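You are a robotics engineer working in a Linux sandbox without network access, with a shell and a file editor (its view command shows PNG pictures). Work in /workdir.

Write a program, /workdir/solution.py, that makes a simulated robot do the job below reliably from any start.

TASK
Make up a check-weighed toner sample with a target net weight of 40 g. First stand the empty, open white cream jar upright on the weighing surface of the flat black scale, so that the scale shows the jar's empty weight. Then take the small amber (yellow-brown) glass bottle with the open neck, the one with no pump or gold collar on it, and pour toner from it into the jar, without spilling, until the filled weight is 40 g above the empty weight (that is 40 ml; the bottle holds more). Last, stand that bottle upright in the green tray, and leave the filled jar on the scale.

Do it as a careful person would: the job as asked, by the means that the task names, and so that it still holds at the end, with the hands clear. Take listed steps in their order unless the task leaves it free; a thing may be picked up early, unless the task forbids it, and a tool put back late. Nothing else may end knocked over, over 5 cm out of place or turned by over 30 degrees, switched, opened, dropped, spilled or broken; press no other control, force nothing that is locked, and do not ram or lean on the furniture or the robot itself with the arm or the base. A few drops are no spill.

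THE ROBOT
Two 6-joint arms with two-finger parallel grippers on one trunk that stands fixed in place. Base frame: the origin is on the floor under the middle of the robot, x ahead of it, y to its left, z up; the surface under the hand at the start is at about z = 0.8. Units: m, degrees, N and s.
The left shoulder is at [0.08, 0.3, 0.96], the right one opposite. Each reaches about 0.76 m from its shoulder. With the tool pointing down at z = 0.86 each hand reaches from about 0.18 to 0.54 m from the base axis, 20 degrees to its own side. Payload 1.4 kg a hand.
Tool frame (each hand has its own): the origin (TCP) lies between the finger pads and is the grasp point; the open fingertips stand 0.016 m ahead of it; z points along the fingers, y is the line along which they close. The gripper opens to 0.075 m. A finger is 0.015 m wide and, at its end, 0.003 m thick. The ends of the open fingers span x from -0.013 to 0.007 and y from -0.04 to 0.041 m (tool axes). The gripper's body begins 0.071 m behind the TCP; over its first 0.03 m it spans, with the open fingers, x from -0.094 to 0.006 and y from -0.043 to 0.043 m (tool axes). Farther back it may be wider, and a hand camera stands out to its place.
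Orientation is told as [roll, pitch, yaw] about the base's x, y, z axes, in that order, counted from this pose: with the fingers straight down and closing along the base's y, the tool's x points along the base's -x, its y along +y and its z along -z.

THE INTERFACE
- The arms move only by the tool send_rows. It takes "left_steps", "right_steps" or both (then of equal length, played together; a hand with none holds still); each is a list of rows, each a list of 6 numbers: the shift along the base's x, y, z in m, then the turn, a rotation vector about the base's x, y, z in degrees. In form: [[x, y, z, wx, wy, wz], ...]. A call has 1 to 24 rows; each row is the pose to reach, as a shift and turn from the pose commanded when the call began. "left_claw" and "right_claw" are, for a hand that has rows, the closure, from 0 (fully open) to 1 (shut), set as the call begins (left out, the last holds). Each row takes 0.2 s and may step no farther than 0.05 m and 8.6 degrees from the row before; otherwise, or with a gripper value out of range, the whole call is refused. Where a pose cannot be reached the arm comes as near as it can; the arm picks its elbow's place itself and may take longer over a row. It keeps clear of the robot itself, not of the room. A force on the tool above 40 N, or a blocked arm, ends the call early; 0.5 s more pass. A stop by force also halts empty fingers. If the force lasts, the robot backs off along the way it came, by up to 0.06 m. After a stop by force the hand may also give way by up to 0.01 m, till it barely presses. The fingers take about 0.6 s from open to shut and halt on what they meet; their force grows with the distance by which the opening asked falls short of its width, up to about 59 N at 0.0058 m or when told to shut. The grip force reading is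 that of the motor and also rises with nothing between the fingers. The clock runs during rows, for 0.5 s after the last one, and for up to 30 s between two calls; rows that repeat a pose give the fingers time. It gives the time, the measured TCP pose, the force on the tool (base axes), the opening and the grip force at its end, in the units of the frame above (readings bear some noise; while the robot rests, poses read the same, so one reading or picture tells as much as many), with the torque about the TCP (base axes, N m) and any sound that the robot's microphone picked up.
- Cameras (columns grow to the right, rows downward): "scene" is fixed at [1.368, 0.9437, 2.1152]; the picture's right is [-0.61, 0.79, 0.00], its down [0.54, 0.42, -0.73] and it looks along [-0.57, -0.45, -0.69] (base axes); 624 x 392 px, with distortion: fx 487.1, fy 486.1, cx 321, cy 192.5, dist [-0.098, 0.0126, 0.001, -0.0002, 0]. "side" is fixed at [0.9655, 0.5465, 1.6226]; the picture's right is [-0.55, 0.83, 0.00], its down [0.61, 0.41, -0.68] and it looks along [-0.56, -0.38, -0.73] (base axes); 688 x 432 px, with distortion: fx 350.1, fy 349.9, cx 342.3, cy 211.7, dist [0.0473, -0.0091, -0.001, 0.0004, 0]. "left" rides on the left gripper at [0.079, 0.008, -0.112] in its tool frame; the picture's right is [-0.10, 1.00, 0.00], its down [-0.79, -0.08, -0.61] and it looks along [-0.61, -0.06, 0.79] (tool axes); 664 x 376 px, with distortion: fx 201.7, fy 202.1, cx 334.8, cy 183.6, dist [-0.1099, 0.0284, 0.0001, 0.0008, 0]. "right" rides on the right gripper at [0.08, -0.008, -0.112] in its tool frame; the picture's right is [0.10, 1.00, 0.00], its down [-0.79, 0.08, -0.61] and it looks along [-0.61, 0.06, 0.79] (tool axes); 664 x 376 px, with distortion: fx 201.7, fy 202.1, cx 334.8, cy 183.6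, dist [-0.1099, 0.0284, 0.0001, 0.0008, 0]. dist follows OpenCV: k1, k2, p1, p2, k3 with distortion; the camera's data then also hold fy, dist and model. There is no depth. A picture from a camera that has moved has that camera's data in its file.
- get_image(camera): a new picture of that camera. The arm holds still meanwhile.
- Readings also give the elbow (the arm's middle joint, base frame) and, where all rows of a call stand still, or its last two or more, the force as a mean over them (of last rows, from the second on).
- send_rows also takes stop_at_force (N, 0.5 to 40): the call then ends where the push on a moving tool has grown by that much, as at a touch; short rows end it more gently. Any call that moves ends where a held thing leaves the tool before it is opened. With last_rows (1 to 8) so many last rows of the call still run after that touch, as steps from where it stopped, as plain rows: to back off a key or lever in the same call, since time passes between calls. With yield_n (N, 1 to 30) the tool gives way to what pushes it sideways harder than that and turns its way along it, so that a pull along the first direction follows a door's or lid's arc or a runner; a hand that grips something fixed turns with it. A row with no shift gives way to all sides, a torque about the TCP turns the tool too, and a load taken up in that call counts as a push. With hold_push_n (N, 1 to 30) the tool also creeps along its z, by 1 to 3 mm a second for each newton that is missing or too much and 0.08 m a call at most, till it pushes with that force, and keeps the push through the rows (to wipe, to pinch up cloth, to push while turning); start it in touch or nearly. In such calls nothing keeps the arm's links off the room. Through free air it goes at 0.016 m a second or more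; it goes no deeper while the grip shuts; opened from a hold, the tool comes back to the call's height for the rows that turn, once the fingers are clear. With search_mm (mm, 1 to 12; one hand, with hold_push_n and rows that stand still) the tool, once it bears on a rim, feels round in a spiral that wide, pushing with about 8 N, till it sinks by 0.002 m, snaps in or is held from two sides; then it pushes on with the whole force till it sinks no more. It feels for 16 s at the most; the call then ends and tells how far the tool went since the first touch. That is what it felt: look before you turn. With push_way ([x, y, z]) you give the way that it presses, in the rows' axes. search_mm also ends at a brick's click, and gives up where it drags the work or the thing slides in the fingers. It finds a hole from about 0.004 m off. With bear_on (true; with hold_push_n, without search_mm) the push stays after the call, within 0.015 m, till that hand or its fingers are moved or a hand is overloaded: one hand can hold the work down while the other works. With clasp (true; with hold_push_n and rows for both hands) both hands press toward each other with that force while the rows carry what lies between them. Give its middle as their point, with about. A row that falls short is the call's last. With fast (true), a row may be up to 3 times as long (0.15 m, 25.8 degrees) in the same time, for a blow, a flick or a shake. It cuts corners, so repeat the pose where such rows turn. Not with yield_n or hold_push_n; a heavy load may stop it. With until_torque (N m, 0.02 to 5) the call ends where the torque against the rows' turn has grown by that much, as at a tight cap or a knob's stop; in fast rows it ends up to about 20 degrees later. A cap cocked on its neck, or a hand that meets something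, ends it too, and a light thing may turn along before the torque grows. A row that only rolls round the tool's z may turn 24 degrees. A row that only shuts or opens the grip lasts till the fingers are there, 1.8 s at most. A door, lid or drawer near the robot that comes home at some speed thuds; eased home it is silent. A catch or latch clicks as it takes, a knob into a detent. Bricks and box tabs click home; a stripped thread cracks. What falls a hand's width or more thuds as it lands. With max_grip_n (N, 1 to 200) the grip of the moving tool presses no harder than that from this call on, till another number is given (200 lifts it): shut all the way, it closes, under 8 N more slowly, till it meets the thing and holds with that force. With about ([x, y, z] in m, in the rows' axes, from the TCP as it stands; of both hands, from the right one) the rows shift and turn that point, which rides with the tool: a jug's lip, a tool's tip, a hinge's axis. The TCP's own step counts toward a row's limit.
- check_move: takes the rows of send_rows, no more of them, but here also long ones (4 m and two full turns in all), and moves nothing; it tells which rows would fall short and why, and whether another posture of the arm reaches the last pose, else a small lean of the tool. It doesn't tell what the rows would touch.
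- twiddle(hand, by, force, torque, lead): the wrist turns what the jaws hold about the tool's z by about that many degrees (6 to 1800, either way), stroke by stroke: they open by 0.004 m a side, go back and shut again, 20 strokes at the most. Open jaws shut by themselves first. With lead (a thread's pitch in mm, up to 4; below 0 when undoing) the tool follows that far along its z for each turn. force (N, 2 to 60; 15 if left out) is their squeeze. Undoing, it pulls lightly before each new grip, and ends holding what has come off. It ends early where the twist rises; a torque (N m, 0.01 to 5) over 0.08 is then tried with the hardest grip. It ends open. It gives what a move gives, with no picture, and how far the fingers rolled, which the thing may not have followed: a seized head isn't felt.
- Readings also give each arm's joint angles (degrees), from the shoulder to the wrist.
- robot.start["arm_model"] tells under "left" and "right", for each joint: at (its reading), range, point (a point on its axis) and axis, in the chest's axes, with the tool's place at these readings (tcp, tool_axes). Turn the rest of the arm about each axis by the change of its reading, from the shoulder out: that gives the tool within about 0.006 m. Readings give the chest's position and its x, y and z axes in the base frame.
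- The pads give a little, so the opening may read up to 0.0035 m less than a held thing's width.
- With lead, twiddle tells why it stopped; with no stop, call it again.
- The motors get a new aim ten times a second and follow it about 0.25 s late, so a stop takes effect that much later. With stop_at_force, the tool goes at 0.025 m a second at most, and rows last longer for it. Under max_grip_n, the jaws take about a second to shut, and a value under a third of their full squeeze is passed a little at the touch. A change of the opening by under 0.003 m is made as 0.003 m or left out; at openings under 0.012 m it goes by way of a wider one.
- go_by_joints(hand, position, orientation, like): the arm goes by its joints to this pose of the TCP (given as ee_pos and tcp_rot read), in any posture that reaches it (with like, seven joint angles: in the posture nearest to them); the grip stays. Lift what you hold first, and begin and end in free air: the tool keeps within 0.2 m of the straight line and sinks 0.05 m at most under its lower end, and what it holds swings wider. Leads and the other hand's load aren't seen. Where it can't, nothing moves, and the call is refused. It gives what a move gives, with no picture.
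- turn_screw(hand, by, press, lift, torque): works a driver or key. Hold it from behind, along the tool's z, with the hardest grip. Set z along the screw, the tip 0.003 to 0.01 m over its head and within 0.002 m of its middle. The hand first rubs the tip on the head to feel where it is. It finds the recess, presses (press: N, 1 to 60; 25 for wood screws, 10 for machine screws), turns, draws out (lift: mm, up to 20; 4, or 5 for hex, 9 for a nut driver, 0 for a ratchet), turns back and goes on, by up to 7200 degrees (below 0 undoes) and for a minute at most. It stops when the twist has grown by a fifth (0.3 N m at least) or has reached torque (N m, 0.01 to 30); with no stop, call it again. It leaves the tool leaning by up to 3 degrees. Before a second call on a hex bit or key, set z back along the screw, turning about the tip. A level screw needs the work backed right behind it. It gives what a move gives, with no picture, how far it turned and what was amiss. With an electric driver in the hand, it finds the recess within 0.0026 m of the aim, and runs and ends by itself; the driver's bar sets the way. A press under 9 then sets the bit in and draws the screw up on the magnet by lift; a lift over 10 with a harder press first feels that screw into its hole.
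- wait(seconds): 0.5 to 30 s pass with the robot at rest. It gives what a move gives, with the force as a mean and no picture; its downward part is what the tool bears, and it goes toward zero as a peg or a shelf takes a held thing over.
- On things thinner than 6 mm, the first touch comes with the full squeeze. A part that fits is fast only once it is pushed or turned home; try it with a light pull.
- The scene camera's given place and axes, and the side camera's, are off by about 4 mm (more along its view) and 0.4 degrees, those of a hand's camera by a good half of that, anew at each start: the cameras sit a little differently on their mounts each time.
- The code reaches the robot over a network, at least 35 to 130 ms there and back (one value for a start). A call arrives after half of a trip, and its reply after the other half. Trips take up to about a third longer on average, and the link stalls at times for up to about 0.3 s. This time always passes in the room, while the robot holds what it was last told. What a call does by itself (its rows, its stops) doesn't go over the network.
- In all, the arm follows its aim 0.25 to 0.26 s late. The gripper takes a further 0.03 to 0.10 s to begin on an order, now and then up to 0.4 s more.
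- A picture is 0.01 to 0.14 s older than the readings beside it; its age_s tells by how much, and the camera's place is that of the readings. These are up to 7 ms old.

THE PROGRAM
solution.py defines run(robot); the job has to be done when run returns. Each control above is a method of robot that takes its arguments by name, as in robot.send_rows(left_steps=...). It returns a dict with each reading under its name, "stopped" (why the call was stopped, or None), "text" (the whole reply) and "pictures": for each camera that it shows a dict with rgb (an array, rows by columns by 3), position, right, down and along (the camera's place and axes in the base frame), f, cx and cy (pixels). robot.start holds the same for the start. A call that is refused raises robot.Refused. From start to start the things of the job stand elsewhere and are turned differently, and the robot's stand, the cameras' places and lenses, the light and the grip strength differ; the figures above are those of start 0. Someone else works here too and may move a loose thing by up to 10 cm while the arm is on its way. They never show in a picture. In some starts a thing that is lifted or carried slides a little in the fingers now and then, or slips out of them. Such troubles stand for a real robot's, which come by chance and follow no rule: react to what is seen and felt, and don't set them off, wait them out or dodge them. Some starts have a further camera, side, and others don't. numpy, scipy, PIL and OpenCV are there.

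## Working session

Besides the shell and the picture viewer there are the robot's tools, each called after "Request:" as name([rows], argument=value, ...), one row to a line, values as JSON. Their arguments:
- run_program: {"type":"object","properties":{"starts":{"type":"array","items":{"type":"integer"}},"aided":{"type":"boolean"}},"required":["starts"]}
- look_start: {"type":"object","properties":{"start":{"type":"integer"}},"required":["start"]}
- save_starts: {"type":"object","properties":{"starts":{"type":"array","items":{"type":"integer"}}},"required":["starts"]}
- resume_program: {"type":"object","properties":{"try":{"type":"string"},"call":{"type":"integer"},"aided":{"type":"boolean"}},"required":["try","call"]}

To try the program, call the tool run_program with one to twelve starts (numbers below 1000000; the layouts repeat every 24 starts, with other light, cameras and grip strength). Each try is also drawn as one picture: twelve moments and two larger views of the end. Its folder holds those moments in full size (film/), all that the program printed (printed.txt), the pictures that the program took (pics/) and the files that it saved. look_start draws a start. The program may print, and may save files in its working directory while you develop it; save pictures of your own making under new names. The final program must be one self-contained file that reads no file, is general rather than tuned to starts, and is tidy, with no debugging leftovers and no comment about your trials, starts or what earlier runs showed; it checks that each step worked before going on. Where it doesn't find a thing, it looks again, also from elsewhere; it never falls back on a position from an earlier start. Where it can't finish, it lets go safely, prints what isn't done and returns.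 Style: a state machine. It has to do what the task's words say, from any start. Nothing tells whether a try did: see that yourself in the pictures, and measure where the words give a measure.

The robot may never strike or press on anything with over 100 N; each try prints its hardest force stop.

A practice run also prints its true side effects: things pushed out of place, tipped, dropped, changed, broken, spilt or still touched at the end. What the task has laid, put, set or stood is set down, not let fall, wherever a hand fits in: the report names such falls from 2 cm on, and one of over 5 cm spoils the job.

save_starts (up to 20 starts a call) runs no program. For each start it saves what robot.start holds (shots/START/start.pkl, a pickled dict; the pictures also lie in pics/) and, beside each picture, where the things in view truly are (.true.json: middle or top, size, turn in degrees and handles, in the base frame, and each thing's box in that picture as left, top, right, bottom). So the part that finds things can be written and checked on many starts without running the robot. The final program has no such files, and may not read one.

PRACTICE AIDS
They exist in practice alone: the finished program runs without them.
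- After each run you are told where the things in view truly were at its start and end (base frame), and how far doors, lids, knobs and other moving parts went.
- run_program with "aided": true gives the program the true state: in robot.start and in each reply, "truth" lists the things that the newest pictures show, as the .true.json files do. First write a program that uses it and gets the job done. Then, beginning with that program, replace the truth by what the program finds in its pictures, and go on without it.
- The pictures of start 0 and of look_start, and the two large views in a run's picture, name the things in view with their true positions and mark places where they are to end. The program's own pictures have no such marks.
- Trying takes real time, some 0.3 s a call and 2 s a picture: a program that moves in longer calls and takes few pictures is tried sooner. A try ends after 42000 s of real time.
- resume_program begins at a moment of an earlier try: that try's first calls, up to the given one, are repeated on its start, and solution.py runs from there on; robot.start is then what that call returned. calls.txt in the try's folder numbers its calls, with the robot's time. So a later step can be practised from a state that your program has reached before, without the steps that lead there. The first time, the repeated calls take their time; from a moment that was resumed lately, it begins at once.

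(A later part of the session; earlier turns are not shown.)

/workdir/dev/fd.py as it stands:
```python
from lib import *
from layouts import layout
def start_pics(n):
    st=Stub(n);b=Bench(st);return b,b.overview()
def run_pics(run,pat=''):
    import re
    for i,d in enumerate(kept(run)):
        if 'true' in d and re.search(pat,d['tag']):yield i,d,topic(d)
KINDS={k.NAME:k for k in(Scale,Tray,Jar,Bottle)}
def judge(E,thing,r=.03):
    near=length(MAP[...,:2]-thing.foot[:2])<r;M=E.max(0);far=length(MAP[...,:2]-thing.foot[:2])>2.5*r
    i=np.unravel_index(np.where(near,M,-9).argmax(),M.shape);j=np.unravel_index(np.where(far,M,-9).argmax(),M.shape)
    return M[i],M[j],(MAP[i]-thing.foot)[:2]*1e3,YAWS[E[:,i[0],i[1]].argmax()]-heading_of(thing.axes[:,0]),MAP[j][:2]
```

Request:
run_program(starts=[144,145,146,147,148,149,150,151,152,153,154,155])

```text
start 144: the program ran to its end; ended at 366 s after 308 calls; force stops 0; side effects: none; picture: runs/025_start144/film.png
truly, at the start (base frame, m): cream jar middle [0.33, -0.179, 0.828], turned -165.0 degrees; check scale pan top [0.43, 0.145, 0.818], turned -95.0 degrees; perfume bottle middle [0.366, 0.388, 0.844], turned 100.0 degrees; green pass tray top [0.731, 0.15, 0.804], turned 70.0 degrees; check scale middle [0.412, 0.146, 0.809], turned -95.0 degrees; perfume bottle middle [0.559, -0.31, 0.848], turned 67.0 degrees; perfume bottle middle [0.547, -0.429, 0.848], turned 47.0 degrees; check scale tare button middle [0.321, 0.1, 0.819], slid to -0.0 (shut 0.0, open 0.002); bottle tray middle [0.593, -0.373, 0.817], turned -95.0 degrees; bottle collar middle [0.578, -0.166, 0.892], turned -125.0 degrees; crimped bottle middle [0.578, -0.166, 0.851], turned -125.0 degrees; perfume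 bottle middle [0.639, -0.317, 0.848], turned 172.0 degrees; perfume bottle middle [0.627, -0.437, 0.848], turned 110.0 degrees; collar tray middle [0.619, -0.104, 0.817], turned -95.0 degrees; jar lid middle [0.523, -0.577, 0.851], turned 55.0 degrees; cream jar middle [0.523, -0.577, 0.828], turned 55.0 degrees
truly, at the end (base frame, m): cream jar middle [0.438, 0.14, 0.846], turned -129.0 degrees; check scale pan top [0.43, 0.145, 0.818], turned -95.0 degrees; perfume bottle middle [0.72, 0.156, 0.848], turned 125.0 degrees; green pass tray top [0.731, 0.15, 0.804], turned 70.0 degrees; jar lid middle [0.523, -0.577, 0.851], turned 55.0 degrees; cream jar middle [0.523, -0.577, 0.828], turned 55.0 degrees; perfume bottle middle [0.547, -0.429, 0.848], turned 47.0 degrees; perfume bottle middle [0.559, -0.31, 0.848], turned 67.0 degrees; perfume bottle middle [0.627, -0.437, 0.848], turned 110.0 degrees; bottle tray middle [0.593, -0.373, 0.817], turned -95.0 degrees; cream jar middle [0.602, -0.701, 0.828], turned -47.0 degrees; check scale middle [0.412, 0.146, 0.809], turned -95.0 degrees; perfume bottle middle [0.639, -0.317, 0.848], turned 172.0 degrees
truly, parts that move: check scale tare button slides from 0 (shut) to 2 (open) mm: -0 at the start, -0 to -0 on the way, -0 at the end
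The empty jar weighs 40 g.
pick_bottle: the bottle slipped out of the left hand
Done: the jar on the scale holds 40 g, and the bottle stands in the tray.

start 145: the program ran to its end; ended at 351 s after 305 calls; force stops 0; side effects: none; picture: runs/025_start145/film.png
truly, at the start (base frame, m): cream jar middle [0.393, -0.157, 0.828], turned 100.0 degrees; check scale pan top [0.465, -0.007, 0.818], turned -93.0 degrees; perfume bottle middle [0.546, 0.152, 0.844], turned -18.0 degrees; green pass tray top [0.726, 0.013, 0.804], turned 76.0 degrees; bottle collar middle [0.626, -0.311, 0.892], turned -123.0 degrees; crimped bottle middle [0.626, -0.311, 0.851], turned -123.0 degrees; check scale tare button middle [0.358, -0.056, 0.819], slid to -0.0 (shut 0.0, open 0.002); bottle collar middle [0.633, -0.181, 0.892], turned -175.0 degrees; crimped bottle middle [0.633, -0.181, 0.851], turned -175.0 degrees; perfume bottle middle [0.614, -0.455, 0.848], turned 70.0 degrees; collar tray middle [0.665, -0.248, 0.817], turned -93.0 degrees; check scale middle [0.447, -0.006, 0.809], turned -93.0 degrees; bottle collar middle [0.7, -0.249, 0.892], turned -17.0 degrees; crimped bottle middle [0.7, -0.249, 0.851], turned -17.0 degrees; perfume bottle middle [0.694, -0.459, 0.848], turned 174.0 degrees; wiping cloth middle [0.727, 0.27, 0.801], its own corners [[0.778, 0.368, 0.801], [0.777, 0.367, 0.803], [0.763, 0.17, 0.803], [0.766, 0.169, 0.801]], 54% lying open
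truly, at the end (base frame, m): cream jar middle [0.462, -0.018, 0.846], turned 119.0 degrees; check scale pan top [0.465, -0.007, 0.818], turned -93.0 degrees; perfume bottle middle [0.703, 0.081, 0.848], turned -20.0 degrees; green pass tray top [0.726, 0.013, 0.804], turned 76.0 degrees; perfume bottle middle [0.607, -0.575, 0.848], turned 50.0 degrees; perfume bottle middle [0.614, -0.455, 0.848], turned 70.0 degrees; jar lid middle [0.589, -0.724, 0.851], turned 58.0 degrees; cream jar middle [0.589, -0.724, 0.828], turned 58.0 degrees; bottle collar middle [0.626, -0.311, 0.892], turned -123.0 degrees; bottle tray middle [0.65, -0.517, 0.817], turned -93.0 degrees; crimped bottle middle [0.626, -0.311, 0.851], turned -123.0 degrees; perfume bottle middle [0.687, -0.579, 0.848], turned 113.0 degrees; perfume bottle middle [0.694, -0.459, 0.848], turned 174.0 degrees
truly, parts that move: check scale tare button slides from 0 (shut) to 2 (open) mm: -0 at the start, -0 to -0 on the way, -0 at the end
The empty jar weighs 40 g.
pick_bottle: the bottle is not seen where it was
Done: the jar on the scale holds 40 g, and the bottle stands in the tray.

start 146: the program ran to its end; ended at 332 s after 287 calls; force stops 0; side effects: none; picture: runs/025_start146/film.png
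truly, at the start (base frame, m): cream jar middle [0.452, -0.266, 0.828], turned -168.0 degrees; check scale pan top [0.483, 0.035, 0.818], turned -91.0 degrees; perfume bottle middle [0.494, 0.3, 0.844], turned -10.0 degrees; green pass tray top [0.75, 0.078, 0.804], turned 179.0 degrees; bottle collar middle [0.654, -0.264, 0.892], turned -121.0 degrees; crimped bottle middle [0.654, -0.264, 0.851], turned -121.0 degrees; perfume bottle middle [0.646, -0.409, 0.848], turned 71.0 degrees; check scale middle [0.465, 0.035, 0.809], turned -91.0 degrees; check scale tare button middle [0.378, -0.018, 0.819], slid to -0.0 (shut 0.0, open 0.002); bottle collar middle [0.657, -0.134, 0.892], turned -173.0 degrees; crimped bottle middle [0.657, -0.134, 0.851], turned -173.0 degrees; collar tray middle [0.69, -0.2, 0.817], turned -91.0 degrees; perfume bottle middle [0.643, -0.529, 0.848], turned 52.0 degrees; bottle collar middle [0.725, -0.2, 0.892], turned -15.0 degrees; bottle tray middle [0.685, -0.47, 0.817], turned -91.0 degrees; crimped bottle middle [0.725, -0.2, 0.851], turned -15.0 degrees
truly, at the end (base frame, m): cream jar middle [0.487, 0.033, 0.846], turned -133.0 degrees; check scale pan top [0.483, 0.035, 0.818], turned -91.0 degrees; perfume bottle middle [0.707, 0.098, 0.848], turned -27.0 degrees; green pass tray top [0.75, 0.078, 0.804], turned 179.0 degrees; perfume bottle middle [0.643, -0.529, 0.848], turned 52.0 degrees; perfume bottle middle [0.646, -0.409, 0.848], turned 71.0 degrees; jar lid middle [0.63, -0.679, 0.851], turned 60.0 degrees; cream jar middle [0.63, -0.679, 0.828], turned 60.0 degrees; bottle tray middle [0.685, -0.47, 0.817], turned -91.0 degrees; bottle collar middle [0.654, -0.264, 0.892], turned -121.0 degrees
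truly, parts that move: check scale tare button slides from 0 (shut) to 2 (open) mm: -0 at the start, -0 to -0 on the way, -0 at the end
The empty jar weighs 40 g.
Done: the jar on the scale holds 40 g, and the bottle stands in the tray.

start 147: the program ran to its end; ended at 323 s after 273 calls; force stops 0; side effects: none; picture: runs/025_start147/film.png
truly, at the start (base frame, m): cream jar middle [0.373, -0.13, 0.828], turned 21.0 degrees; check scale pan top [0.501, 0.095, 0.818], turned -92.0 degrees; perfume bottle middle [0.424, 0.402, 0.844], turned -110.0 degrees; green pass tray top [0.764, 0.112, 0.804], turned 6.0 degrees; check scale middle [0.483, 0.095, 0.809], turned -92.0 degrees; check scale tare button middle [0.395, 0.043, 0.819], slid to -0.0 (shut 0.0, open 0.002); perfume bottle middle [0.659, -0.351, 0.848], turned 71.0 degrees; bottle collar middle [0.669, -0.206, 0.892], turned -121.0 degrees; crimped bottle middle [0.669, -0.206, 0.851], turned -121.0 degrees; perfume bottle middle [0.655, -0.471, 0.848], turned 51.0 degrees; bottle tray middle [0.697, -0.412, 0.817], turned -92.0 degrees; perfume bottle middle [0.739, -0.353, 0.848], turned 176.0 degrees; collar tray middle [0.706, -0.142, 0.817], turned -92.0 degrees; bottle collar middle [0.673, -0.076, 0.892], turned -174.0 degrees; crimped bottle middle [0.673, -0.076, 0.851], turned -174.0 degrees; wiping cloth middle [0.757, 0.377, 0.801], its own corners [[0.805, 0.476, 0.801], [0.804, 0.475, 0.803], [0.795, 0.278, 0.803], [0.797, 0.276, 0.801]], 54% lying open
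truly, at the end (base frame, m): cream jar middle [0.504, 0.085, 0.846], turned 50.0 degrees; check scale pan top [0.501, 0.095, 0.818], turned -92.0 degrees; perfume bottle middle [0.72, 0.138, 0.848], turned -171.0 degrees; green pass tray top [0.764, 0.112, 0.804], turned 6.0 degrees; jar lid middle [0.641, -0.62, 0.851], turned 59.0 degrees; perfume bottle middle [0.655, -0.471, 0.848], turned 51.0 degrees; cream jar middle [0.641, -0.62, 0.828], turned 59.0 degrees; perfume bottle middle [0.659, -0.351, 0.848], turned 71.0 degrees
truly, parts that move: check scale tare button slides from 0 (shut) to 2 (open) mm: -0 at the start, -0 to -0 on the way, -0 at the end
The empty jar weighs 40 g.
Done: the jar on the scale holds 40 g, and the bottle stands in the tray.

start 148: the program ran to its end; ended at 498 s after 402 calls; force stops 0; side effects: none; picture: runs/025_start148/film.png
truly, at the start (base frame, m): cream jar middle [0.32, -0.169, 0.828], turned 94.0 degrees; check scale pan top [0.442, 0.027, 0.818], turned -96.0 degrees; perfume bottle middle [0.416, 0.18, 0.844], turned -44.0 degrees; green pass tray top [0.705, 0.05, 0.804], turned 170.0 degrees; bottle collar middle [0.585, -0.286, 0.892], turned -126.0 degrees; crimped bottle middle [0.585, -0.286, 0.851], turned -126.0 degrees; perfume bottle middle [0.564, -0.429, 0.848], turned 66.0 degrees; bottle collar middle [0.599, -0.157, 0.892], turned -178.0 degrees; crimped bottle middle [0.599, -0.157, 0.851], turned -178.0 degrees; collar tray middle [0.627, -0.225, 0.817], turned -96.0 degrees; bottle collar middle [0.662, -0.229, 0.892], turned -20.0 degrees; crimped bottle middle [0.662, -0.229, 0.851], turned -20.0 degrees; perfume bottle middle [0.643, -0.438, 0.848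], turned 171.0 degrees; bottle tray middle [0.597, -0.493, 0.817], turned -96.0 degrees; check scale middle [0.424, 0.029, 0.809], turned -96.0 degrees; perfume bottle middle [0.55, -0.548, 0.848], turned 47.0 degrees
truly, at the end (base frame, m): cream jar middle [0.445, 0.027, 0.846], turned 114.0 degrees; check scale pan top [0.442, 0.027, 0.818], turned -96.0 degrees; perfume bottle middle [0.684, 0.071, 0.848], turned 22.0 degrees; green pass tray top [0.705, 0.05, 0.804], turned 170.0 degrees; perfume bottle middle [0.55, -0.548, 0.848], turned 47.0 degrees; jar lid middle [0.523, -0.696, 0.851], turned 54.0 degrees; perfume bottle middle [0.564, -0.429, 0.848], turned 66.0 degrees; cream jar middle [0.523, -0.696, 0.828], turned 54.0 degrees; bottle tray middle [0.597, -0.493, 0.817], turned -96.0 degrees; perfume bottle middle [0.63, -0.557, 0.848], turned 109.0 degrees; bottle collar middle [0.585, -0.286, 0.892], turned -126.0 degrees; perfume bottle middle [0.643, -0.438, 0.848], turned 171.0 degrees; crimped bottle middle [0.585, -0.286, 0.851], turned -126.0 degrees
truly, parts that move: check scale tare button slides from 0 (shut) to 2 (open) mm: -0 at the start, -0 to -0 on the way, -0 at the end
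pick_jar: the jar has slid in the left hand
The empty jar weighs 40 g.
pour: the jar is not seen where it was
Done: the jar on the scale holds 40 g, and the bottle stands in the tray.

start 149: the program ran to its end; ended at 336 s after 295 calls; force stops 0; side effects: none; picture: runs/025_start149/film.png
truly, at the start (base frame, m): cream jar middle [0.401, -0.446, 0.828], turned -69.0 degrees; check scale pan top [0.468, -0.102, 0.818], turned -96.0 degrees; perfume bottle middle [0.522, 0.146, 0.844], turned 141.0 degrees; green pass tray top [0.75, -0.083, 0.804], turned -152.0 degrees; check scale tare button middle [0.358, -0.146, 0.819], slid to -0.0 (shut 0.0, open 0.002); check scale middle [0.45, -0.1, 0.809], turned -96.0 degrees; bottle collar middle [0.627, -0.284, 0.892], turned -178.0 degrees; crimped bottle middle [0.627, -0.284, 0.851], turned -178.0 degrees; bottle collar middle [0.614, -0.413, 0.892], turned -125.0 degrees; crimped bottle middle [0.614, -0.413, 0.851], turned -125.0 degrees; collar tray middle [0.655, -0.352, 0.817], turned -96.0 degrees; bottle collar middle [0.69, -0.356, 0.892], turned -20.0 degrees; crimped bottle middle [0.69, -0.356, 0.851], turned -20.0 degrees; perfume bottle middle [0.594, -0.557, 0.848], turned 67.0 degrees; wiping cloth middle [0.742, 0.162, 0.801], its own corners [[0.798, 0.257, 0.801], [0.797, 0.257, 0.803], [0.774, 0.06, 0.803], [0.776, 0.059, 0.801]], 54% lying open; perfume bottle middle [0.674, -0.565, 0.848], turned 172.0 degrees
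truly, at the end (base frame, m): cream jar middle [0.473, -0.101, 0.846], turned -49.0 degrees; perfume bottle middle [0.716, -0.119, 0.848], turned 124.0 degrees; green pass tray top [0.75, -0.083, 0.804], turned -152.0 degrees; perfume bottle middle [0.594, -0.557, 0.848], turned 67.0 degrees; bottle collar middle [0.614, -0.413, 0.892], turned -125.0 degrees; perfume bottle middle [0.582, -0.677, 0.848], turned 47.0 degrees; crimped bottle middle [0.614, -0.413, 0.851], turned -125.0 degrees; bottle tray middle [0.628, -0.621, 0.817], turned -96.0 degrees; perfume bottle middle [0.674, -0.565, 0.848], turned 172.0 degrees; jar lid middle [0.557, -0.825, 0.851], turned 55.0 degrees; bottle collar middle [0.627, -0.284, 0.892], turned -178.0 degrees; perfume bottle middle [0.662, -0.685, 0.848], turned 110.0 degrees; check scale tare button middle [0.358, -0.146, 0.819], slid to -0.0 (shut 0.0, open 0.002); cream jar middle [0.557, -0.825, 0.828], turned 55.0 degrees
truly, parts that move: check scale tare button slides from 0 (shut) to 2 (open) mm: -0 at the start, -0 to -0 on the way, -0 at the end
pick_jar: the jar is not seen where it was
The empty jar weighs 40 g.
Done: the jar on the scale holds 41 g, and the bottle stands in the tray.

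start 150: the program ran to its end; ended at 479 s after 357 calls; force stops 0; side effects: used bottle is still touched; picture: runs/025_start150/film.png
truly, at the start (base frame, m): cream jar middle [0.651, -0.236, 0.828], turned 9.0 degrees; check scale pan top [0.613, -0.043, 0.818], turned -51.0 degrees; perfume bottle middle [0.43, 0.262, 0.844], turned 20.0 degrees; green pass tray top [0.746, 0.163, 0.804], turned -135.0 degrees; check scale tare button middle [0.567, -0.152, 0.819], slid to -0.0 (shut 0.0, open 0.002); check scale middle [0.599, -0.055, 0.809], turned -51.0 degrees; wiping cloth middle [0.619, 0.338, 0.801], its own corners [[0.591, 0.444, 0.801], [0.59, 0.443, 0.803], [0.713, 0.288, 0.803], [0.716, 0.289, 0.801]], 54% lying open
truly, at the end (base frame, m): cream jar middle [0.648, -0.024, 0.846], turned 41.0 degrees; check scale pan top [0.613, -0.043, 0.818], turned -51.0 degrees; perfume bottle middle [0.54, 0.048, 0.9], turned 16.0 degrees; green pass tray top [0.746, 0.163, 0.804], turned -135.0 degrees; check scale middle [0.599, -0.055, 0.809], turned -51.0 degrees; check scale tare button middle [0.567, -0.152, 0.819], slid to -0.0 (shut 0.0, open 0.002); pass tray middle [0.746, 0.163, 0.817], turned -135.0 degrees; wiping cloth middle [0.619, 0.338, 0.801], its own corners [[0.591, 0.444, 0.801], [0.59, 0.443, 0.803], [0.713, 0.288, 0.803], [0.716, 0.289, 0.801]], 54% lying open; bottle collar middle [0.854, -0.058, 0.892], turned -132.0 degrees; crimped bottle middle [0.854, -0.058, 0.851], turned -132.0 degrees; collar tray middle [0.923, -0.086, 0.817], turned -51.0 degrees; bottle collar middle [0.95, -0.064, 0.892], turned 26.0 degrees; crimped bottle middle [0.95, -0.064, 0.851], turned 26.0 degrees; bottle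 collar middle [0.937, -0.159, 0.892], turned -80.0 degrees; crimped bottle middle [0.937, -0.159, 0.851], turned -80.0 degrees
truly, parts that move: check scale tare button slides from 0 (shut) to 2 (open) mm: -0 at the start, -0 to -0 on the way, -0 at the end
place_jar: the jar has slid in the right hand
The empty jar weighs 40 g.
pick_bottle: the bottle is not seen where it was
pour: the bottle slipped out of the right hand
pour: the jar is not seen where it was
pass_on: the left arm has no safe way to put its load aside
pass_on: the left arm has no safe way to put its load aside
pass_on: the left arm has no safe way to put its load aside
pass_on: the left arm has no safe way to put its load aside
pass_on: the left arm has no safe way to put its load aside
Not done: pouring 40 g (the jar holds 0 g); standing the bottle in the tray

start 151: the program ran to its end; ended at 435 s after 359 calls; force stops 0; side effects: none; picture: runs/025_start151/film.png
truly, at the start (base frame, m): cream jar middle [0.322, -0.204, 0.828], turned -7.0 degrees; check scale pan top [0.413, -0.055, 0.818], turned -95.0 degrees; perfume bottle middle [0.514, 0.089, 0.844], turned -149.0 degrees; green pass tray top [0.655, -0.04, 0.804], turned 92.0 degrees; bottle collar middle [0.565, -0.364, 0.892], turned -124.0 degrees; crimped bottle middle [0.565, -0.364, 0.851], turned -124.0 degrees; bottle collar middle [0.575, -0.235, 0.892], turned -177.0 degrees; crimped bottle middle [0.575, -0.235, 0.851], turned -177.0 degrees; collar tray middle [0.605, -0.302, 0.817], turned -95.0 degrees; check scale tare button middle [0.305, -0.102, 0.819], slid to -0.0 (shut 0.0, open 0.002); bottle collar middle [0.64, -0.305, 0.892], turned -19.0 degrees; crimped bottle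 middle [0.64, -0.305, 0.851], turned -19.0 degrees; check scale middle [0.395, -0.054, 0.809], turned -95.0 degrees; perfume bottle middle [0.548, -0.508, 0.848], turned 68.0 degrees; wiping cloth middle [0.683, 0.213, 0.801], its own corners [[0.737, 0.309, 0.801], [0.736, 0.309, 0.803], [0.716, 0.112, 0.803], [0.718, 0.111, 0.801]], 54% lying open; perfume bottle middle [0.627, -0.515, 0.848], turned 173.0 degrees
truly, at the end (base frame, m): cream jar middle [0.42, -0.049, 0.846], turned -36.0 degrees; perfume bottle middle [0.658, -0.046, 0.848], turned -121.0 degrees; green pass tray top [0.655, -0.04, 0.804], turned 92.0 degrees; perfume bottle middle [0.548, -0.508, 0.848], turned 68.0 degrees; perfume bottle middle [0.538, -0.628, 0.848], turned 48.0 degrees; bottle collar middle [0.565, -0.364, 0.892], turned -124.0 degrees; crimped bottle middle [0.565, -0.364, 0.851], turned -124.0 degrees; bottle tray middle [0.583, -0.571, 0.817], turned -95.0 degrees; jar lid middle [0.515, -0.776, 0.851], turned 56.0 degrees; perfume bottle middle [0.627, -0.515, 0.848], turned 173.0 degrees; perfume bottle middle [0.617, -0.634, 0.848], turned 111.0 degrees; cream jar middle [0.515, -0.776, 0.828], turned 56.0 degrees; bottle collar middle [0.575, -0.235, 0.892], turned -177.0 degrees; bottle collar middle [0.64, -0.305, 0.892], turned -19.0 degrees; collar tray middle [0.605, -0.302, 0.817], turned -95.0 degrees; crimped bottle middle [0.575, -0.235, 0.851], turned -177.0 degrees
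truly, parts that move: check scale tare button slides from 0 (shut) to 2 (open) mm: -0 at the start, -0 to -0 on the way, -0 at the end
pick_jar: the jar is not seen where it was
The empty jar weighs 40 g.
pick_bottle: the bottle is not seen where it was
place_bottle: the bottle has slid in the right hand
Done: the jar on the scale holds 40 g, and the bottle stands in the tray.

start 152: the program ran to its end; ended at 383 s after 316 calls; force stops 0; side effects: none; picture: runs/025_start152/film.png
truly, at the start (base frame, m): cream jar middle [0.293, -0.174, 0.828], turned -34.0 degrees; check scale pan top [0.393, -0.03, 0.818], turned -93.0 degrees; perfume bottle middle [0.35, 0.255, 0.844], turned 90.0 degrees; green pass tray top [0.655, 0.007, 0.804], turned -20.0 degrees; bottle collar middle [0.552, -0.335, 0.892], turned -123.0 degrees; crimped bottle middle [0.552, -0.335, 0.851], turned -123.0 degrees; bottle collar middle [0.56, -0.205, 0.892], turned -175.0 degrees; crimped bottle middle [0.56, -0.205, 0.851], turned -175.0 degrees; collar tray middle [0.591, -0.272, 0.817], turned -93.0 degrees; perfume bottle middle [0.539, -0.479, 0.848], turned 69.0 degrees; bottle collar middle [0.626, -0.274, 0.892], turned -17.0 degrees; crimped bottle middle [0.626, -0.274, 0.851], turned -17.0 degrees; check scale tare button middle [0.286, -0.079, 0.819], slid to -0.0 (shut 0.0, open 0.002); wiping cloth middle [0.656, 0.245, 0.801], its own corners [[0.708, 0.343, 0.801], [0.706, 0.342, 0.803], [0.692, 0.145, 0.803], [0.694, 0.144, 0.801]], 54% lying open; check scale middle [0.375, -0.029, 0.809], turned -93.0 degrees; perfume bottle middle [0.618, -0.484, 0.848], turned 174.0 degrees
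truly, at the end (base frame, m): cream jar middle [0.403, -0.023, 0.846], turned -57.0 degrees; perfume bottle middle [0.653, -0.003, 0.848], turned 58.0 degrees; green pass tray top [0.655, 0.007, 0.804], turned -20.0 degrees; perfume bottle middle [0.539, -0.479, 0.848], turned 69.0 degrees; perfume bottle middle [0.532, -0.599, 0.848], turned 50.0 degrees; bottle collar middle [0.552, -0.335, 0.892], turned -123.0 degrees; bottle tray middle [0.575, -0.542, 0.817], turned -93.0 degrees; crimped bottle middle [0.552, -0.335, 0.851], turned -123.0 degrees; jar lid middle [0.513, -0.748, 0.851], turned 57.0 degrees; perfume bottle middle [0.618, -0.484, 0.848], turned 174.0 degrees; perfume bottle middle [0.611, -0.604, 0.848], turned 113.0 degrees; cream jar middle [0.513, -0.748, 0.828], turned 57.0 degrees; bottle collar middle [0.56, -0.205, 0.892], turned -175.0 degrees; bottle collar middle [0.626, -0.274, 0.892], turned -17.0 degrees; collar tray middle [0.591, -0.272, 0.817], turned -93.0 degrees; crimped bottle middle [0.56, -0.205, 0.851], turned -175.0 degrees
truly, parts that move: check scale tare button slides from 0 (shut) to 2 (open) mm: -0 at the start, -0 to -0 on the way, -0 at the end
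pick_jar: the jar is not seen where it was
The empty jar weighs 40 g.
Done: the jar on the scale holds 41 g, and the bottle stands in the tray.

start 153: the program ran to its end; ended at 541 s after 601 calls; force stops 0; side effects: none; picture: runs/025_start153/film.png
truly, at the start (base frame, m): cream jar middle [0.304, -0.116, 0.828], turned -54.0 degrees; check scale pan top [0.425, 0.036, 0.818], turned -96.0 degrees; perfume bottle middle [0.39, 0.358, 0.844], turned -148.0 degrees; green pass tray top [0.694, 0.045, 0.804], turned -105.0 degrees; bottle collar middle [0.573, -0.274, 0.892], turned -125.0 degrees; crimped bottle middle [0.573, -0.274, 0.851], turned -125.0 degrees; perfume bottle middle [0.554, -0.418, 0.848], turned 67.0 degrees; bottle collar middle [0.585, -0.145, 0.892], turned -177.0 degrees; collar tray middle [0.614, -0.213, 0.817], turned -96.0 degrees; crimped bottle middle [0.585, -0.145, 0.851], turned -177.0 degrees; bottle collar middle [0.649, -0.216, 0.892], turned -19.0 degrees; crimped bottle middle [0.649, -0.216, 0.851], turned -19.0 degrees; perfume bottle middle [0.634, -0.426, 0.848], turned 172.0 degrees; check scale middle [0.407, 0.038, 0.809], turned -96.0 degrees; bottle tray middle [0.588, -0.482, 0.817], turned -96.0 degrees; perfume bottle middle [0.542, -0.538, 0.848], turned 47.0 degrees
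truly, at the end (base frame, m): cream jar middle [0.429, 0.036, 0.846], turned -72.0 degrees; check scale pan top [0.425, 0.036, 0.818], turned -96.0 degrees; perfume bottle middle [0.687, 0.058, 0.848], turned -142.0 degrees; green pass tray top [0.694, 0.045, 0.804], turned -105.0 degrees; perfume bottle middle [0.542, -0.538, 0.848], turned 47.0 degrees; jar lid middle [0.518, -0.686, 0.851], turned 55.0 degrees; perfume bottle middle [0.554, -0.418, 0.848], turned 67.0 degrees; cream jar middle [0.518, -0.686, 0.828], turned 55.0 degrees; bottle tray middle [0.588, -0.482, 0.817], turned -96.0 degrees; perfume bottle middle [0.622, -0.545, 0.848], turned 110.0 degrees; bottle collar middle [0.573, -0.274, 0.892], turned -125.0 degrees; perfume bottle middle [0.634, -0.426, 0.848], turned 172.0 degrees; crimped bottle middle [0.573, -0.274, 0.851], turned -125.0 degrees
truly, parts that move: check scale tare button slides from 0 (shut) to 2 (open) mm: -0 at the start, -0 to -0 on the way, -0 at the end
pick_jar: the jar is not seen where it was
The empty jar weighs 40 g.
Done: the jar on the scale holds 40 g, and the bottle stands in the tray.

start 154: the program ran to its end; ended at 421 s after 331 calls; force stops 0; side effects: none; picture: runs/025_start154/film.png
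truly, at the start (base frame, m): cream jar middle [0.354, -0.274, 0.828], turned 149.0 degrees; check scale pan top [0.395, -0.083, 0.818], turned -90.0 degrees; perfume bottle middle [0.51, 0.161, 0.844], turned 25.0 degrees; green pass tray top [0.686, -0.065, 0.804], turned 179.0 degrees; bottle collar middle [0.571, -0.248, 0.892], turned -172.0 degrees; crimped bottle middle [0.571, -0.248, 0.851], turned -172.0 degrees; bottle collar middle [0.571, -0.378, 0.892], turned -120.0 degrees; crimped bottle middle [0.571, -0.378, 0.851], turned -120.0 degrees; check scale tare button middle [0.291, -0.138, 0.819], slid to -0.0 (shut 0.0, open 0.002); collar tray middle [0.606, -0.314, 0.817], turned -90.0 degrees; check scale middle [0.377, -0.083, 0.809], turned -90.0 degrees; bottle collar middle [0.641, -0.314, 0.892], turned -14.0 degrees; crimped bottle middle [0.641, -0.314, 0.851], turned -14.0 degrees; wiping cloth middle [0.642, 0.207, 0.801], its own corners [[0.688, 0.307, 0.801], [0.687, 0.306, 0.803], [0.684, 0.109, 0.803], [0.686, 0.107, 0.801]], 54% lying open; perfume bottle middle [0.566, -0.523, 0.848], turned 72.0 degrees; perfume bottle middle [0.646, -0.524, 0.848], turned 177.0 degrees
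truly, at the end (base frame, m): cream jar middle [0.402, -0.086, 0.846], turned 174.0 degrees; check scale pan top [0.395, -0.083, 0.818], turned -90.0 degrees; perfume bottle middle [0.676, -0.079, 0.848], turned -12.0 degrees; green pass tray top [0.686, -0.065, 0.804], turned 179.0 degrees; perfume bottle middle [0.566, -0.523, 0.848], turned 72.0 degrees; bottle collar middle [0.571, -0.378, 0.892], turned -120.0 degrees; perfume bottle middle [0.565, -0.643, 0.848], turned 53.0 degrees; crimped bottle middle [0.571, -0.378, 0.851], turned -120.0 degrees; bottle tray middle [0.606, -0.584, 0.817], turned -90.0 degrees; perfume bottle middle [0.646, -0.524, 0.848], turned 177.0 degrees; bottle collar middle [0.571, -0.248, 0.892], turned -172.0 degrees; perfume bottle middle [0.645, -0.644, 0.848], turned 116.0 degrees; bottle collar middle [0.641, -0.314, 0.892], turned -14.0 degrees; jar lid middle [0.555, -0.793, 0.851], turned 61.0 degrees; crimped bottle middle [0.571, -0.248, 0.851], turned -172.0 degrees; collar tray middle [0.606, -0.314, 0.817], turned -90.0 degrees
truly, parts that move: check scale tare button slides from 0 (shut) to 2 (open) mm: -0 at the start, -0 to -0 on the way, -0 at the end
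The empty jar weighs 40 g.
pick_bottle: the bottle slipped out of the right hand
Done: the jar on the scale holds 40 g, and the bottle stands in the tray.

start 155: the program ran to its end; ended at 375 s after 293 calls; force stops 0; side effects: none; picture: runs/025_start155/film.png
truly, at the start (base frame, m): cream jar middle [0.341, -0.276, 0.828], turned 67.0 degrees; check scale pan top [0.423, -0.016, 0.818], turned -87.0 degrees; perfume bottle middle [0.469, 0.303, 0.844], turned 12.0 degrees; green pass tray top [0.701, -0.001, 0.804], turned -3.0 degrees; bottle collar middle [0.614, -0.303, 0.892], turned -117.0 degrees; crimped bottle middle [0.614, -0.303, 0.851], turned -117.0 degrees; check scale tare button middle [0.322, -0.076, 0.819], slid to -0.0 (shut 0.0, open 0.002); bottle collar middle [0.608, -0.173, 0.892], turned -169.0 degrees; crimped bottle middle [0.608, -0.173, 0.851], turned -169.0 degrees; collar tray middle [0.646, -0.236, 0.817], turned -87.0 degrees; perfume bottle middle [0.616, -0.448, 0.848], turned 75.0 degrees; wiping cloth middle [0.657, 0.285, 0.801], its own corners [[0.698, 0.387, 0.801], [0.696, 0.387, 0.803], [0.703, 0.189, 0.803], [0.705, 0.188, 0.801]], 54% lying open; check scale middle [0.405, -0.017, 0.809], turned -87.0 degrees; bottle collar middle [0.681, -0.234, 0.892], turned -11.0 degrees; crimped bottle middle [0.681, -0.234, 0.851], turned -11.0 degrees; perfume bottle middle [0.696, -0.444, 0.848], turned -180.0 degrees
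truly, at the end (base frame, m): cream jar middle [0.428, -0.014, 0.846], turned 84.0 degrees; perfume bottle middle [0.669, 0.0, 0.848], turned -29.0 degrees; green pass tray top [0.701, -0.001, 0.804], turned -3.0 degrees; perfume bottle middle [0.616, -0.448, 0.848], turned 75.0 degrees; perfume bottle middle [0.622, -0.568, 0.848], turned 56.0 degrees; bottle collar middle [0.614, -0.303, 0.892], turned -117.0 degrees; jar lid middle [0.619, -0.718, 0.851], turned 63.0 degrees; bottle tray middle [0.659, -0.506, 0.817], turned -87.0 degrees; crimped bottle middle [0.614, -0.303, 0.851], turned -117.0 degrees; cream jar middle [0.619, -0.718, 0.828], turned 63.0 degrees; perfume bottle middle [0.696, -0.444, 0.848], turned -180.0 degrees; perfume bottle middle [0.701, -0.564, 0.848], turned 119.0 degrees
truly, parts that move: check scale tare button slides from 0 (shut) to 2 (open) mm: -0 at the start, -0 to -0 on the way, -0 at the end
The empty jar weighs 40 g.
pick_bottle: the bottle slipped out of the left hand
Done: the jar on the scale holds 40 g, and the bottle stands in the tray.
```

View /workdir/runs/025_start150/film.png

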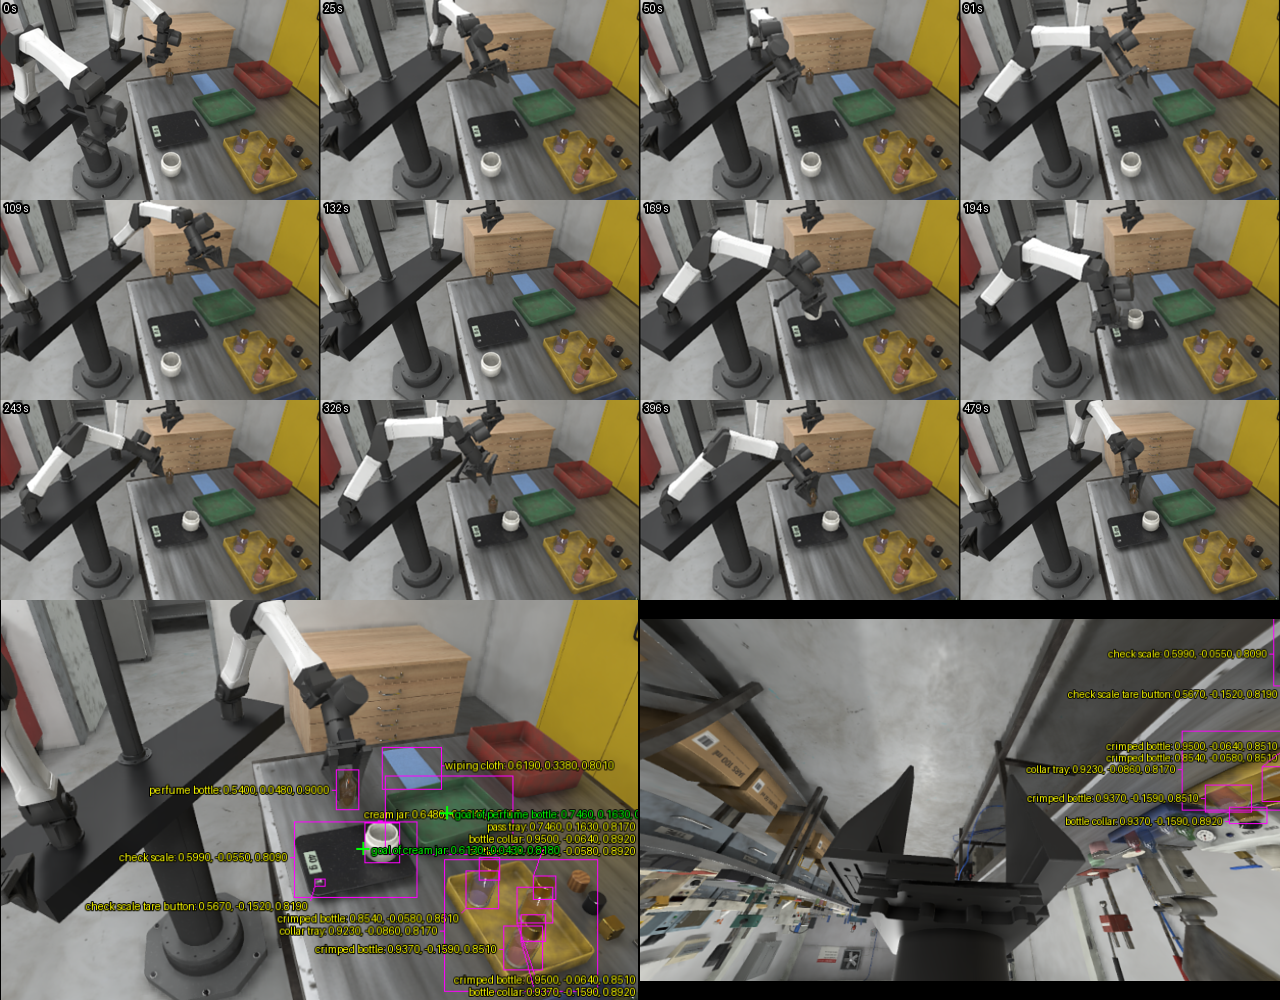

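```bash
cd /workdir; cut -c1-170 runs/025_start150/calls.txt | sed -n '215,360p'; ls runs/025_start150/pics | tail -70 | tr '\n' ' '
```

```text
215 287.8 s send_rows
216 288.0 s get_image
217 289.1 s send_rows
218 289.3 s get_image
219 291.4 s send_rows
220 292.6 s wait
221 295.0 s send_rows
222 295.2 s get_image
223 295.7 s check_move
224 298.0 s send_rows
225 299.4 s send_rows
226 299.6 s check_move
227 301.4 s send_rows
228 301.6 s check_move
229 306.9 s send_rows
230 307.0 s get_image
231 307.2 s get_image
232 307.6 s check_move
233 311.9 s send_rows
234 312.1 s get_image
235 312.5 s check_move
236 316.8 s send_rows
237 316.9 s check_move
238 322.0 s send_rows
239 322.1 s get_image
240 326.2 s check_move
241 330.2 s send_rows
242 330.4 s get_image
243 332.3 s send_rows
244 333.2 s send_rows
245 333.3 s get_image
246 335.1 s send_rows
247 335.9 s send_rows
248 336.1 s get_image
249 337.8 s send_rows
250 338.0 s get_image
251 339.2 s send_rows
252 340.1 s send_rows
253 340.3 s get_image
254 342.4 s send_rows
255 343.6 s wait
256 346.0 s send_rows
257 346.2 s get_image
258 346.6 s check_move
259 348.1 s send_rows
260 348.2 s get_image
261 348.5 s check_move
262 353.9 s send_rows
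263 354.8 s send_rows
264 354.9 s get_image
265 355.1 s get_image
266 355.3 s get_image
267 355.5 s get_image
268 356.6 s get_image
269 357.8 s check_move
270 363.3 s send_rows
271 364.7 s send_rows
272 364.9 s get_image
273 365.3 s get_image
274 365.5 s get_image
275 366.2 s check_move
276 371.6 s send_rows
277 372.7 s send_rows
278 372.9 s get_image
279 373.0 s get_image
280 373.6 s check_move
281 377.9 s send_rows
282 378.1 s get_image
283 378.7 s check_move
284 382.4 s send_rows
285 382.5 s get_image
286 384.4 s check_move
287 389.9 s send_rows
288 390.4 s check_move
289 395.8 s send_rows
290 396.6 s send_rows
291 397.5 s send_rows
292 398.4 s send_rows
293 399.2 s send_rows
294 399.4 s get_image
295 401.4 s send_rows
296 402.3 s send_rows
297 403.2 s send_rows
298 404.2 s send_rows
299 405.3 s send_rows
300 406.3 s send_rows
301 407.5 s send_rows
302 408.6 s send_rows
303 409.9 s send_rows
304 411.1 s send_rows
305 413.2 s send_rows
306 415.6 s check_move
307 421.0 s send_rows
308 421.2 s check_move
309 425.3 s send_rows
310 425.5 s get_image
311 427.7 s send_rows
312 428.5 s send_rows
313 428.7 s get_image
314 430.4 s send_rows
315 430.6 s get_image
316 432.5 s send_rows
317 432.6 s get_image
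318 433.8 s send_rows
319 434.0 s get_image
320 435.9 s send_rows
321 437.1 s wait
322 439.6 s send_rows
323 439.7 s get_image
324 440.2 s check_move
325 442.7 s send_rows
326 443.5 s send_rows
327 444.4 s send_rows
328 444.6 s get_image
329 446.7 s send_rows
330 447.5 s send_rows
331 448.6 s send_rows
332 449.6 s send_rows
333 450.7 s send_rows
334 451.8 s send_rows
335 452.8 s send_rows
336 453.9 s send_rows
337 455.2 s send_rows
338 456.4 s send_rows
339 458.5 s send_rows
340 460.8 s check_move
341 462.7 s send_rows
342 463.1 s get_image
343 465.0 s send_rows
344 465.9 s send_rows
345 466.0 s get_image
346 467.8 s send_rows
347 467.9 s get_image
348 469.7 s send_rows
349 469.8 s get_image
350 471.0 s send_rows
351 471.1 s get_image
352 473.3 s send_rows
353 474.4 s wait
354 476.9 s send_rows
355 477.1 s get_image
356 477.4 s check_move
357 478.9 s send_rows
264_left.json 264_left.png 269_right.json 269_right.png 273_right.json 273_right.png 276_right.json 276_right.png 279_right.json 279_right.png 281_right.json 281_right.png 284_right.json 284_right.png 289_right.json 289_right.png 292_right.json 292_right.png 296_scene.json 296_scene.png 297_side.json 297_side.png 298_left.json 298_left.png 299_right.json 299_right.png 300_right.json 300_right.png 304_left.json 304_left.png 305_left.json 305_left.png 306_right.json 306_right.png 310_scene.json 310_scene.png 311_side.json 311_side.png 314_left.json 314_left.png 317_left.json 317_left.png 327_right.json 327_right.png 344_left.json 344_left.png 347_left.json 347_left.png 349_left.json 349_left.png 351_left.json 351_left.png 353_left.json 353_left.png 357_left.json 357_left.png 363_left.json 363_left.png 377_left.json 377_left.png 380_left.json 380_left.png 383_left.json 383_left.png 385_left.json 385_left.png 387_left.json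 387_left.png 391_left.json 391_left.png 
```

```bash
cd /workdir && awk '{print $2,$4}' runs/025_start153/calls.txt | awk '{c=substr($2,1,1); printf "%s", c; if(NR%50==0) printf " %d %s\n", NR, $1}'; echo; ls runs/025_start153/film; cat dev/fin.py
```

```text
ggcscscscsggcsgcsgcssgcsgcsgcsgcssgcscsgcsgcsgcsgc 50 66.5
sgcssgcsggggcssgcsscsgcsggcsgcsgcsggcsgcscsgcsgssg 100 133.8
cscsggcsgcscssgcsscsgssgsgsgsgswsgcsggggsgssssssss 150 197.7
sssgcswgwgwgwgwgcscsgssgsgssgssssgswsgcsgcsgggggcs 200 256.2
ggwgwggswgwggswgwgwgwgwgwggswgwgwgwgwgswgwgwgcscsg 250 297.4
csgggggcssggwgwggswgwggswgwggswgwggswgwggswgwggswg 300 334.1
wggswgwggswgwggswgwggswgwggswgwggswgwggswgwggswgwg 350 363.1
wggswgwgwggswgwgwggswgwgwggswgwgwggswgwgwggswgwgwg 400 392.8
gswgwgwggswgwgwggswgwgwggswgwgwggswgwgwggswgwgwggs 450 422.5
wgwgwggswgwgwggswgwgwggswgwgwggswgwgwggswgwgwggswg 500 452.7
wgwggswgwgwggswgwgwggswgwgwggswgwgwggswgwgwggswgwg 550 483.0
wgswgwgwgcsscsgcssggggsgssssssssssssgcswgwgwgwgwgc 600 535.4
s
00_0s.png
01_34s.png
02_58s.png
03_86s.png
04_115s.png
05_141s.png
06_198s.png
07_250s.png
08_319s.png
09_438s.png
10_487s.png
11_541s.png
from fd import *
ims=[]
for run in sys.argv[1:]:
    K=[d for d in kept(run) if 'weigh' in d['tag'] and d['hand'] in HANDS]
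    if not K:continue
    d=K[-1];p=topic(d);s=Scale(*d['believed']['scale'])
    im=rect(p,s.at(.018*UP),s.axes[:,0],-s.axes[:,1],(-.11,.11),(-.11,.12),.00055,.7);cv2.putText(im,run,(2,12),0,.45,(0,255,255));ims.append(im)
sheet(ims,4,'../view/a.png')
```

View /workdir/runs/025_start153/film.png

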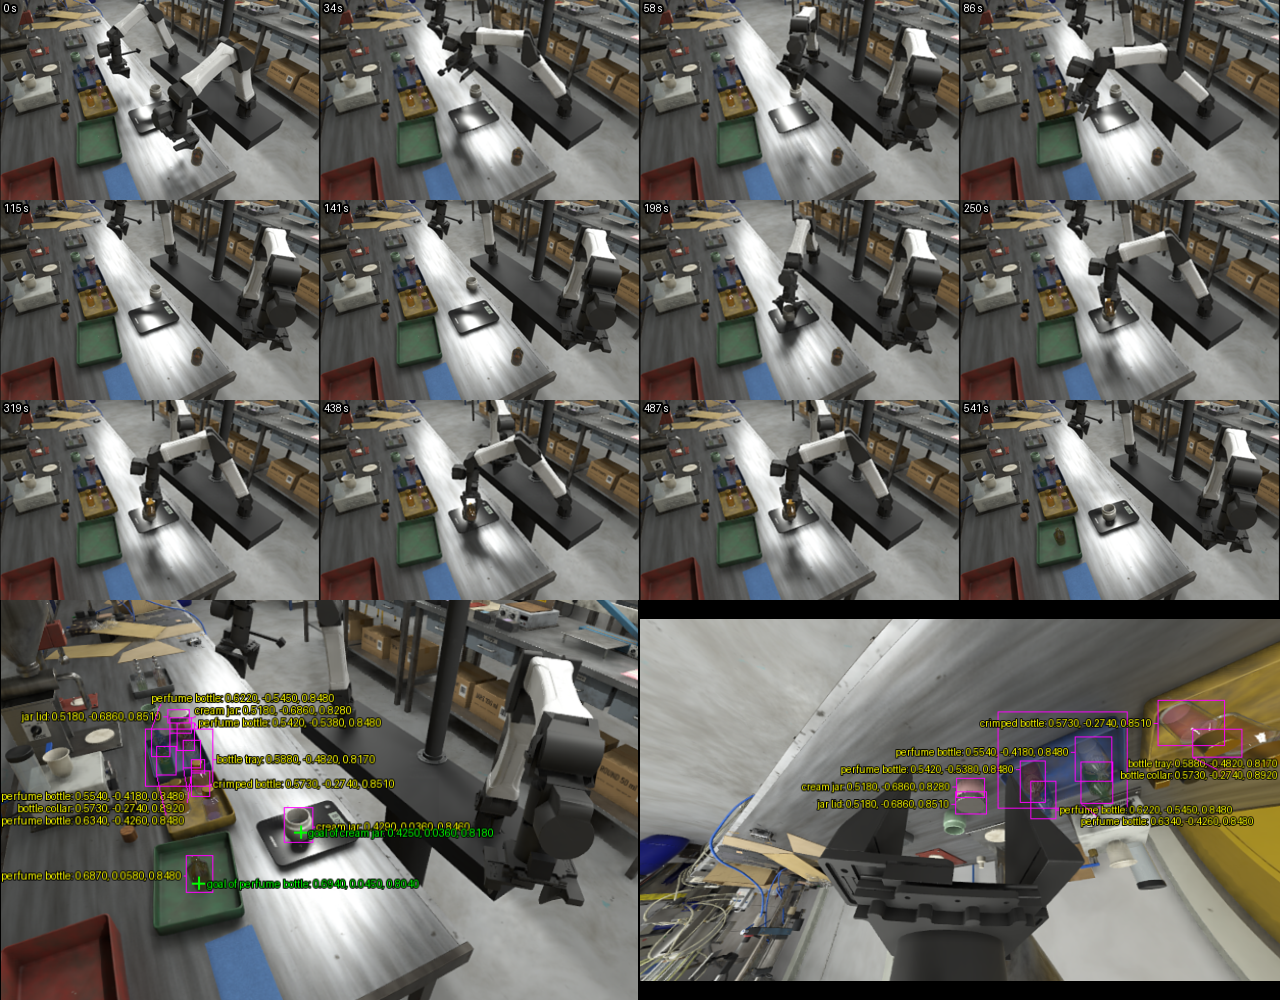

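```bash
cd /workdir/dev && cat > fin2.py <<'E'
import sys,glob,cv2,numpy as np
ims=[]
for run in sorted(glob.glob(f'../runs/{sys.argv[1]}_*'),key=lambda r:int(r.split('start')[-1])):
    f=sorted(glob.glob(run+'/pics/*.png'),key=lambda f:int(f.split('/')[-1].split('_')[0]))[-1]
    im=cv2.resize(cv2.imread(f)[0:230,130:530],None,fx=1.3,fy=1.3,interpolation=cv2.INTER_CUBIC);cv2.putText(im,run.split('/')[-1],(2,290),0,.5,(0,255,255));ims.append(im)
while len(ims)%3:ims.append(0*ims[0])
cv2.imwrite('../view/a.png',np.vstack([np.hstack(ims[i:i+3]) for i in range(0,len(ims),3)]))
E
python fin2.py 025
```

```text
(no output)
```

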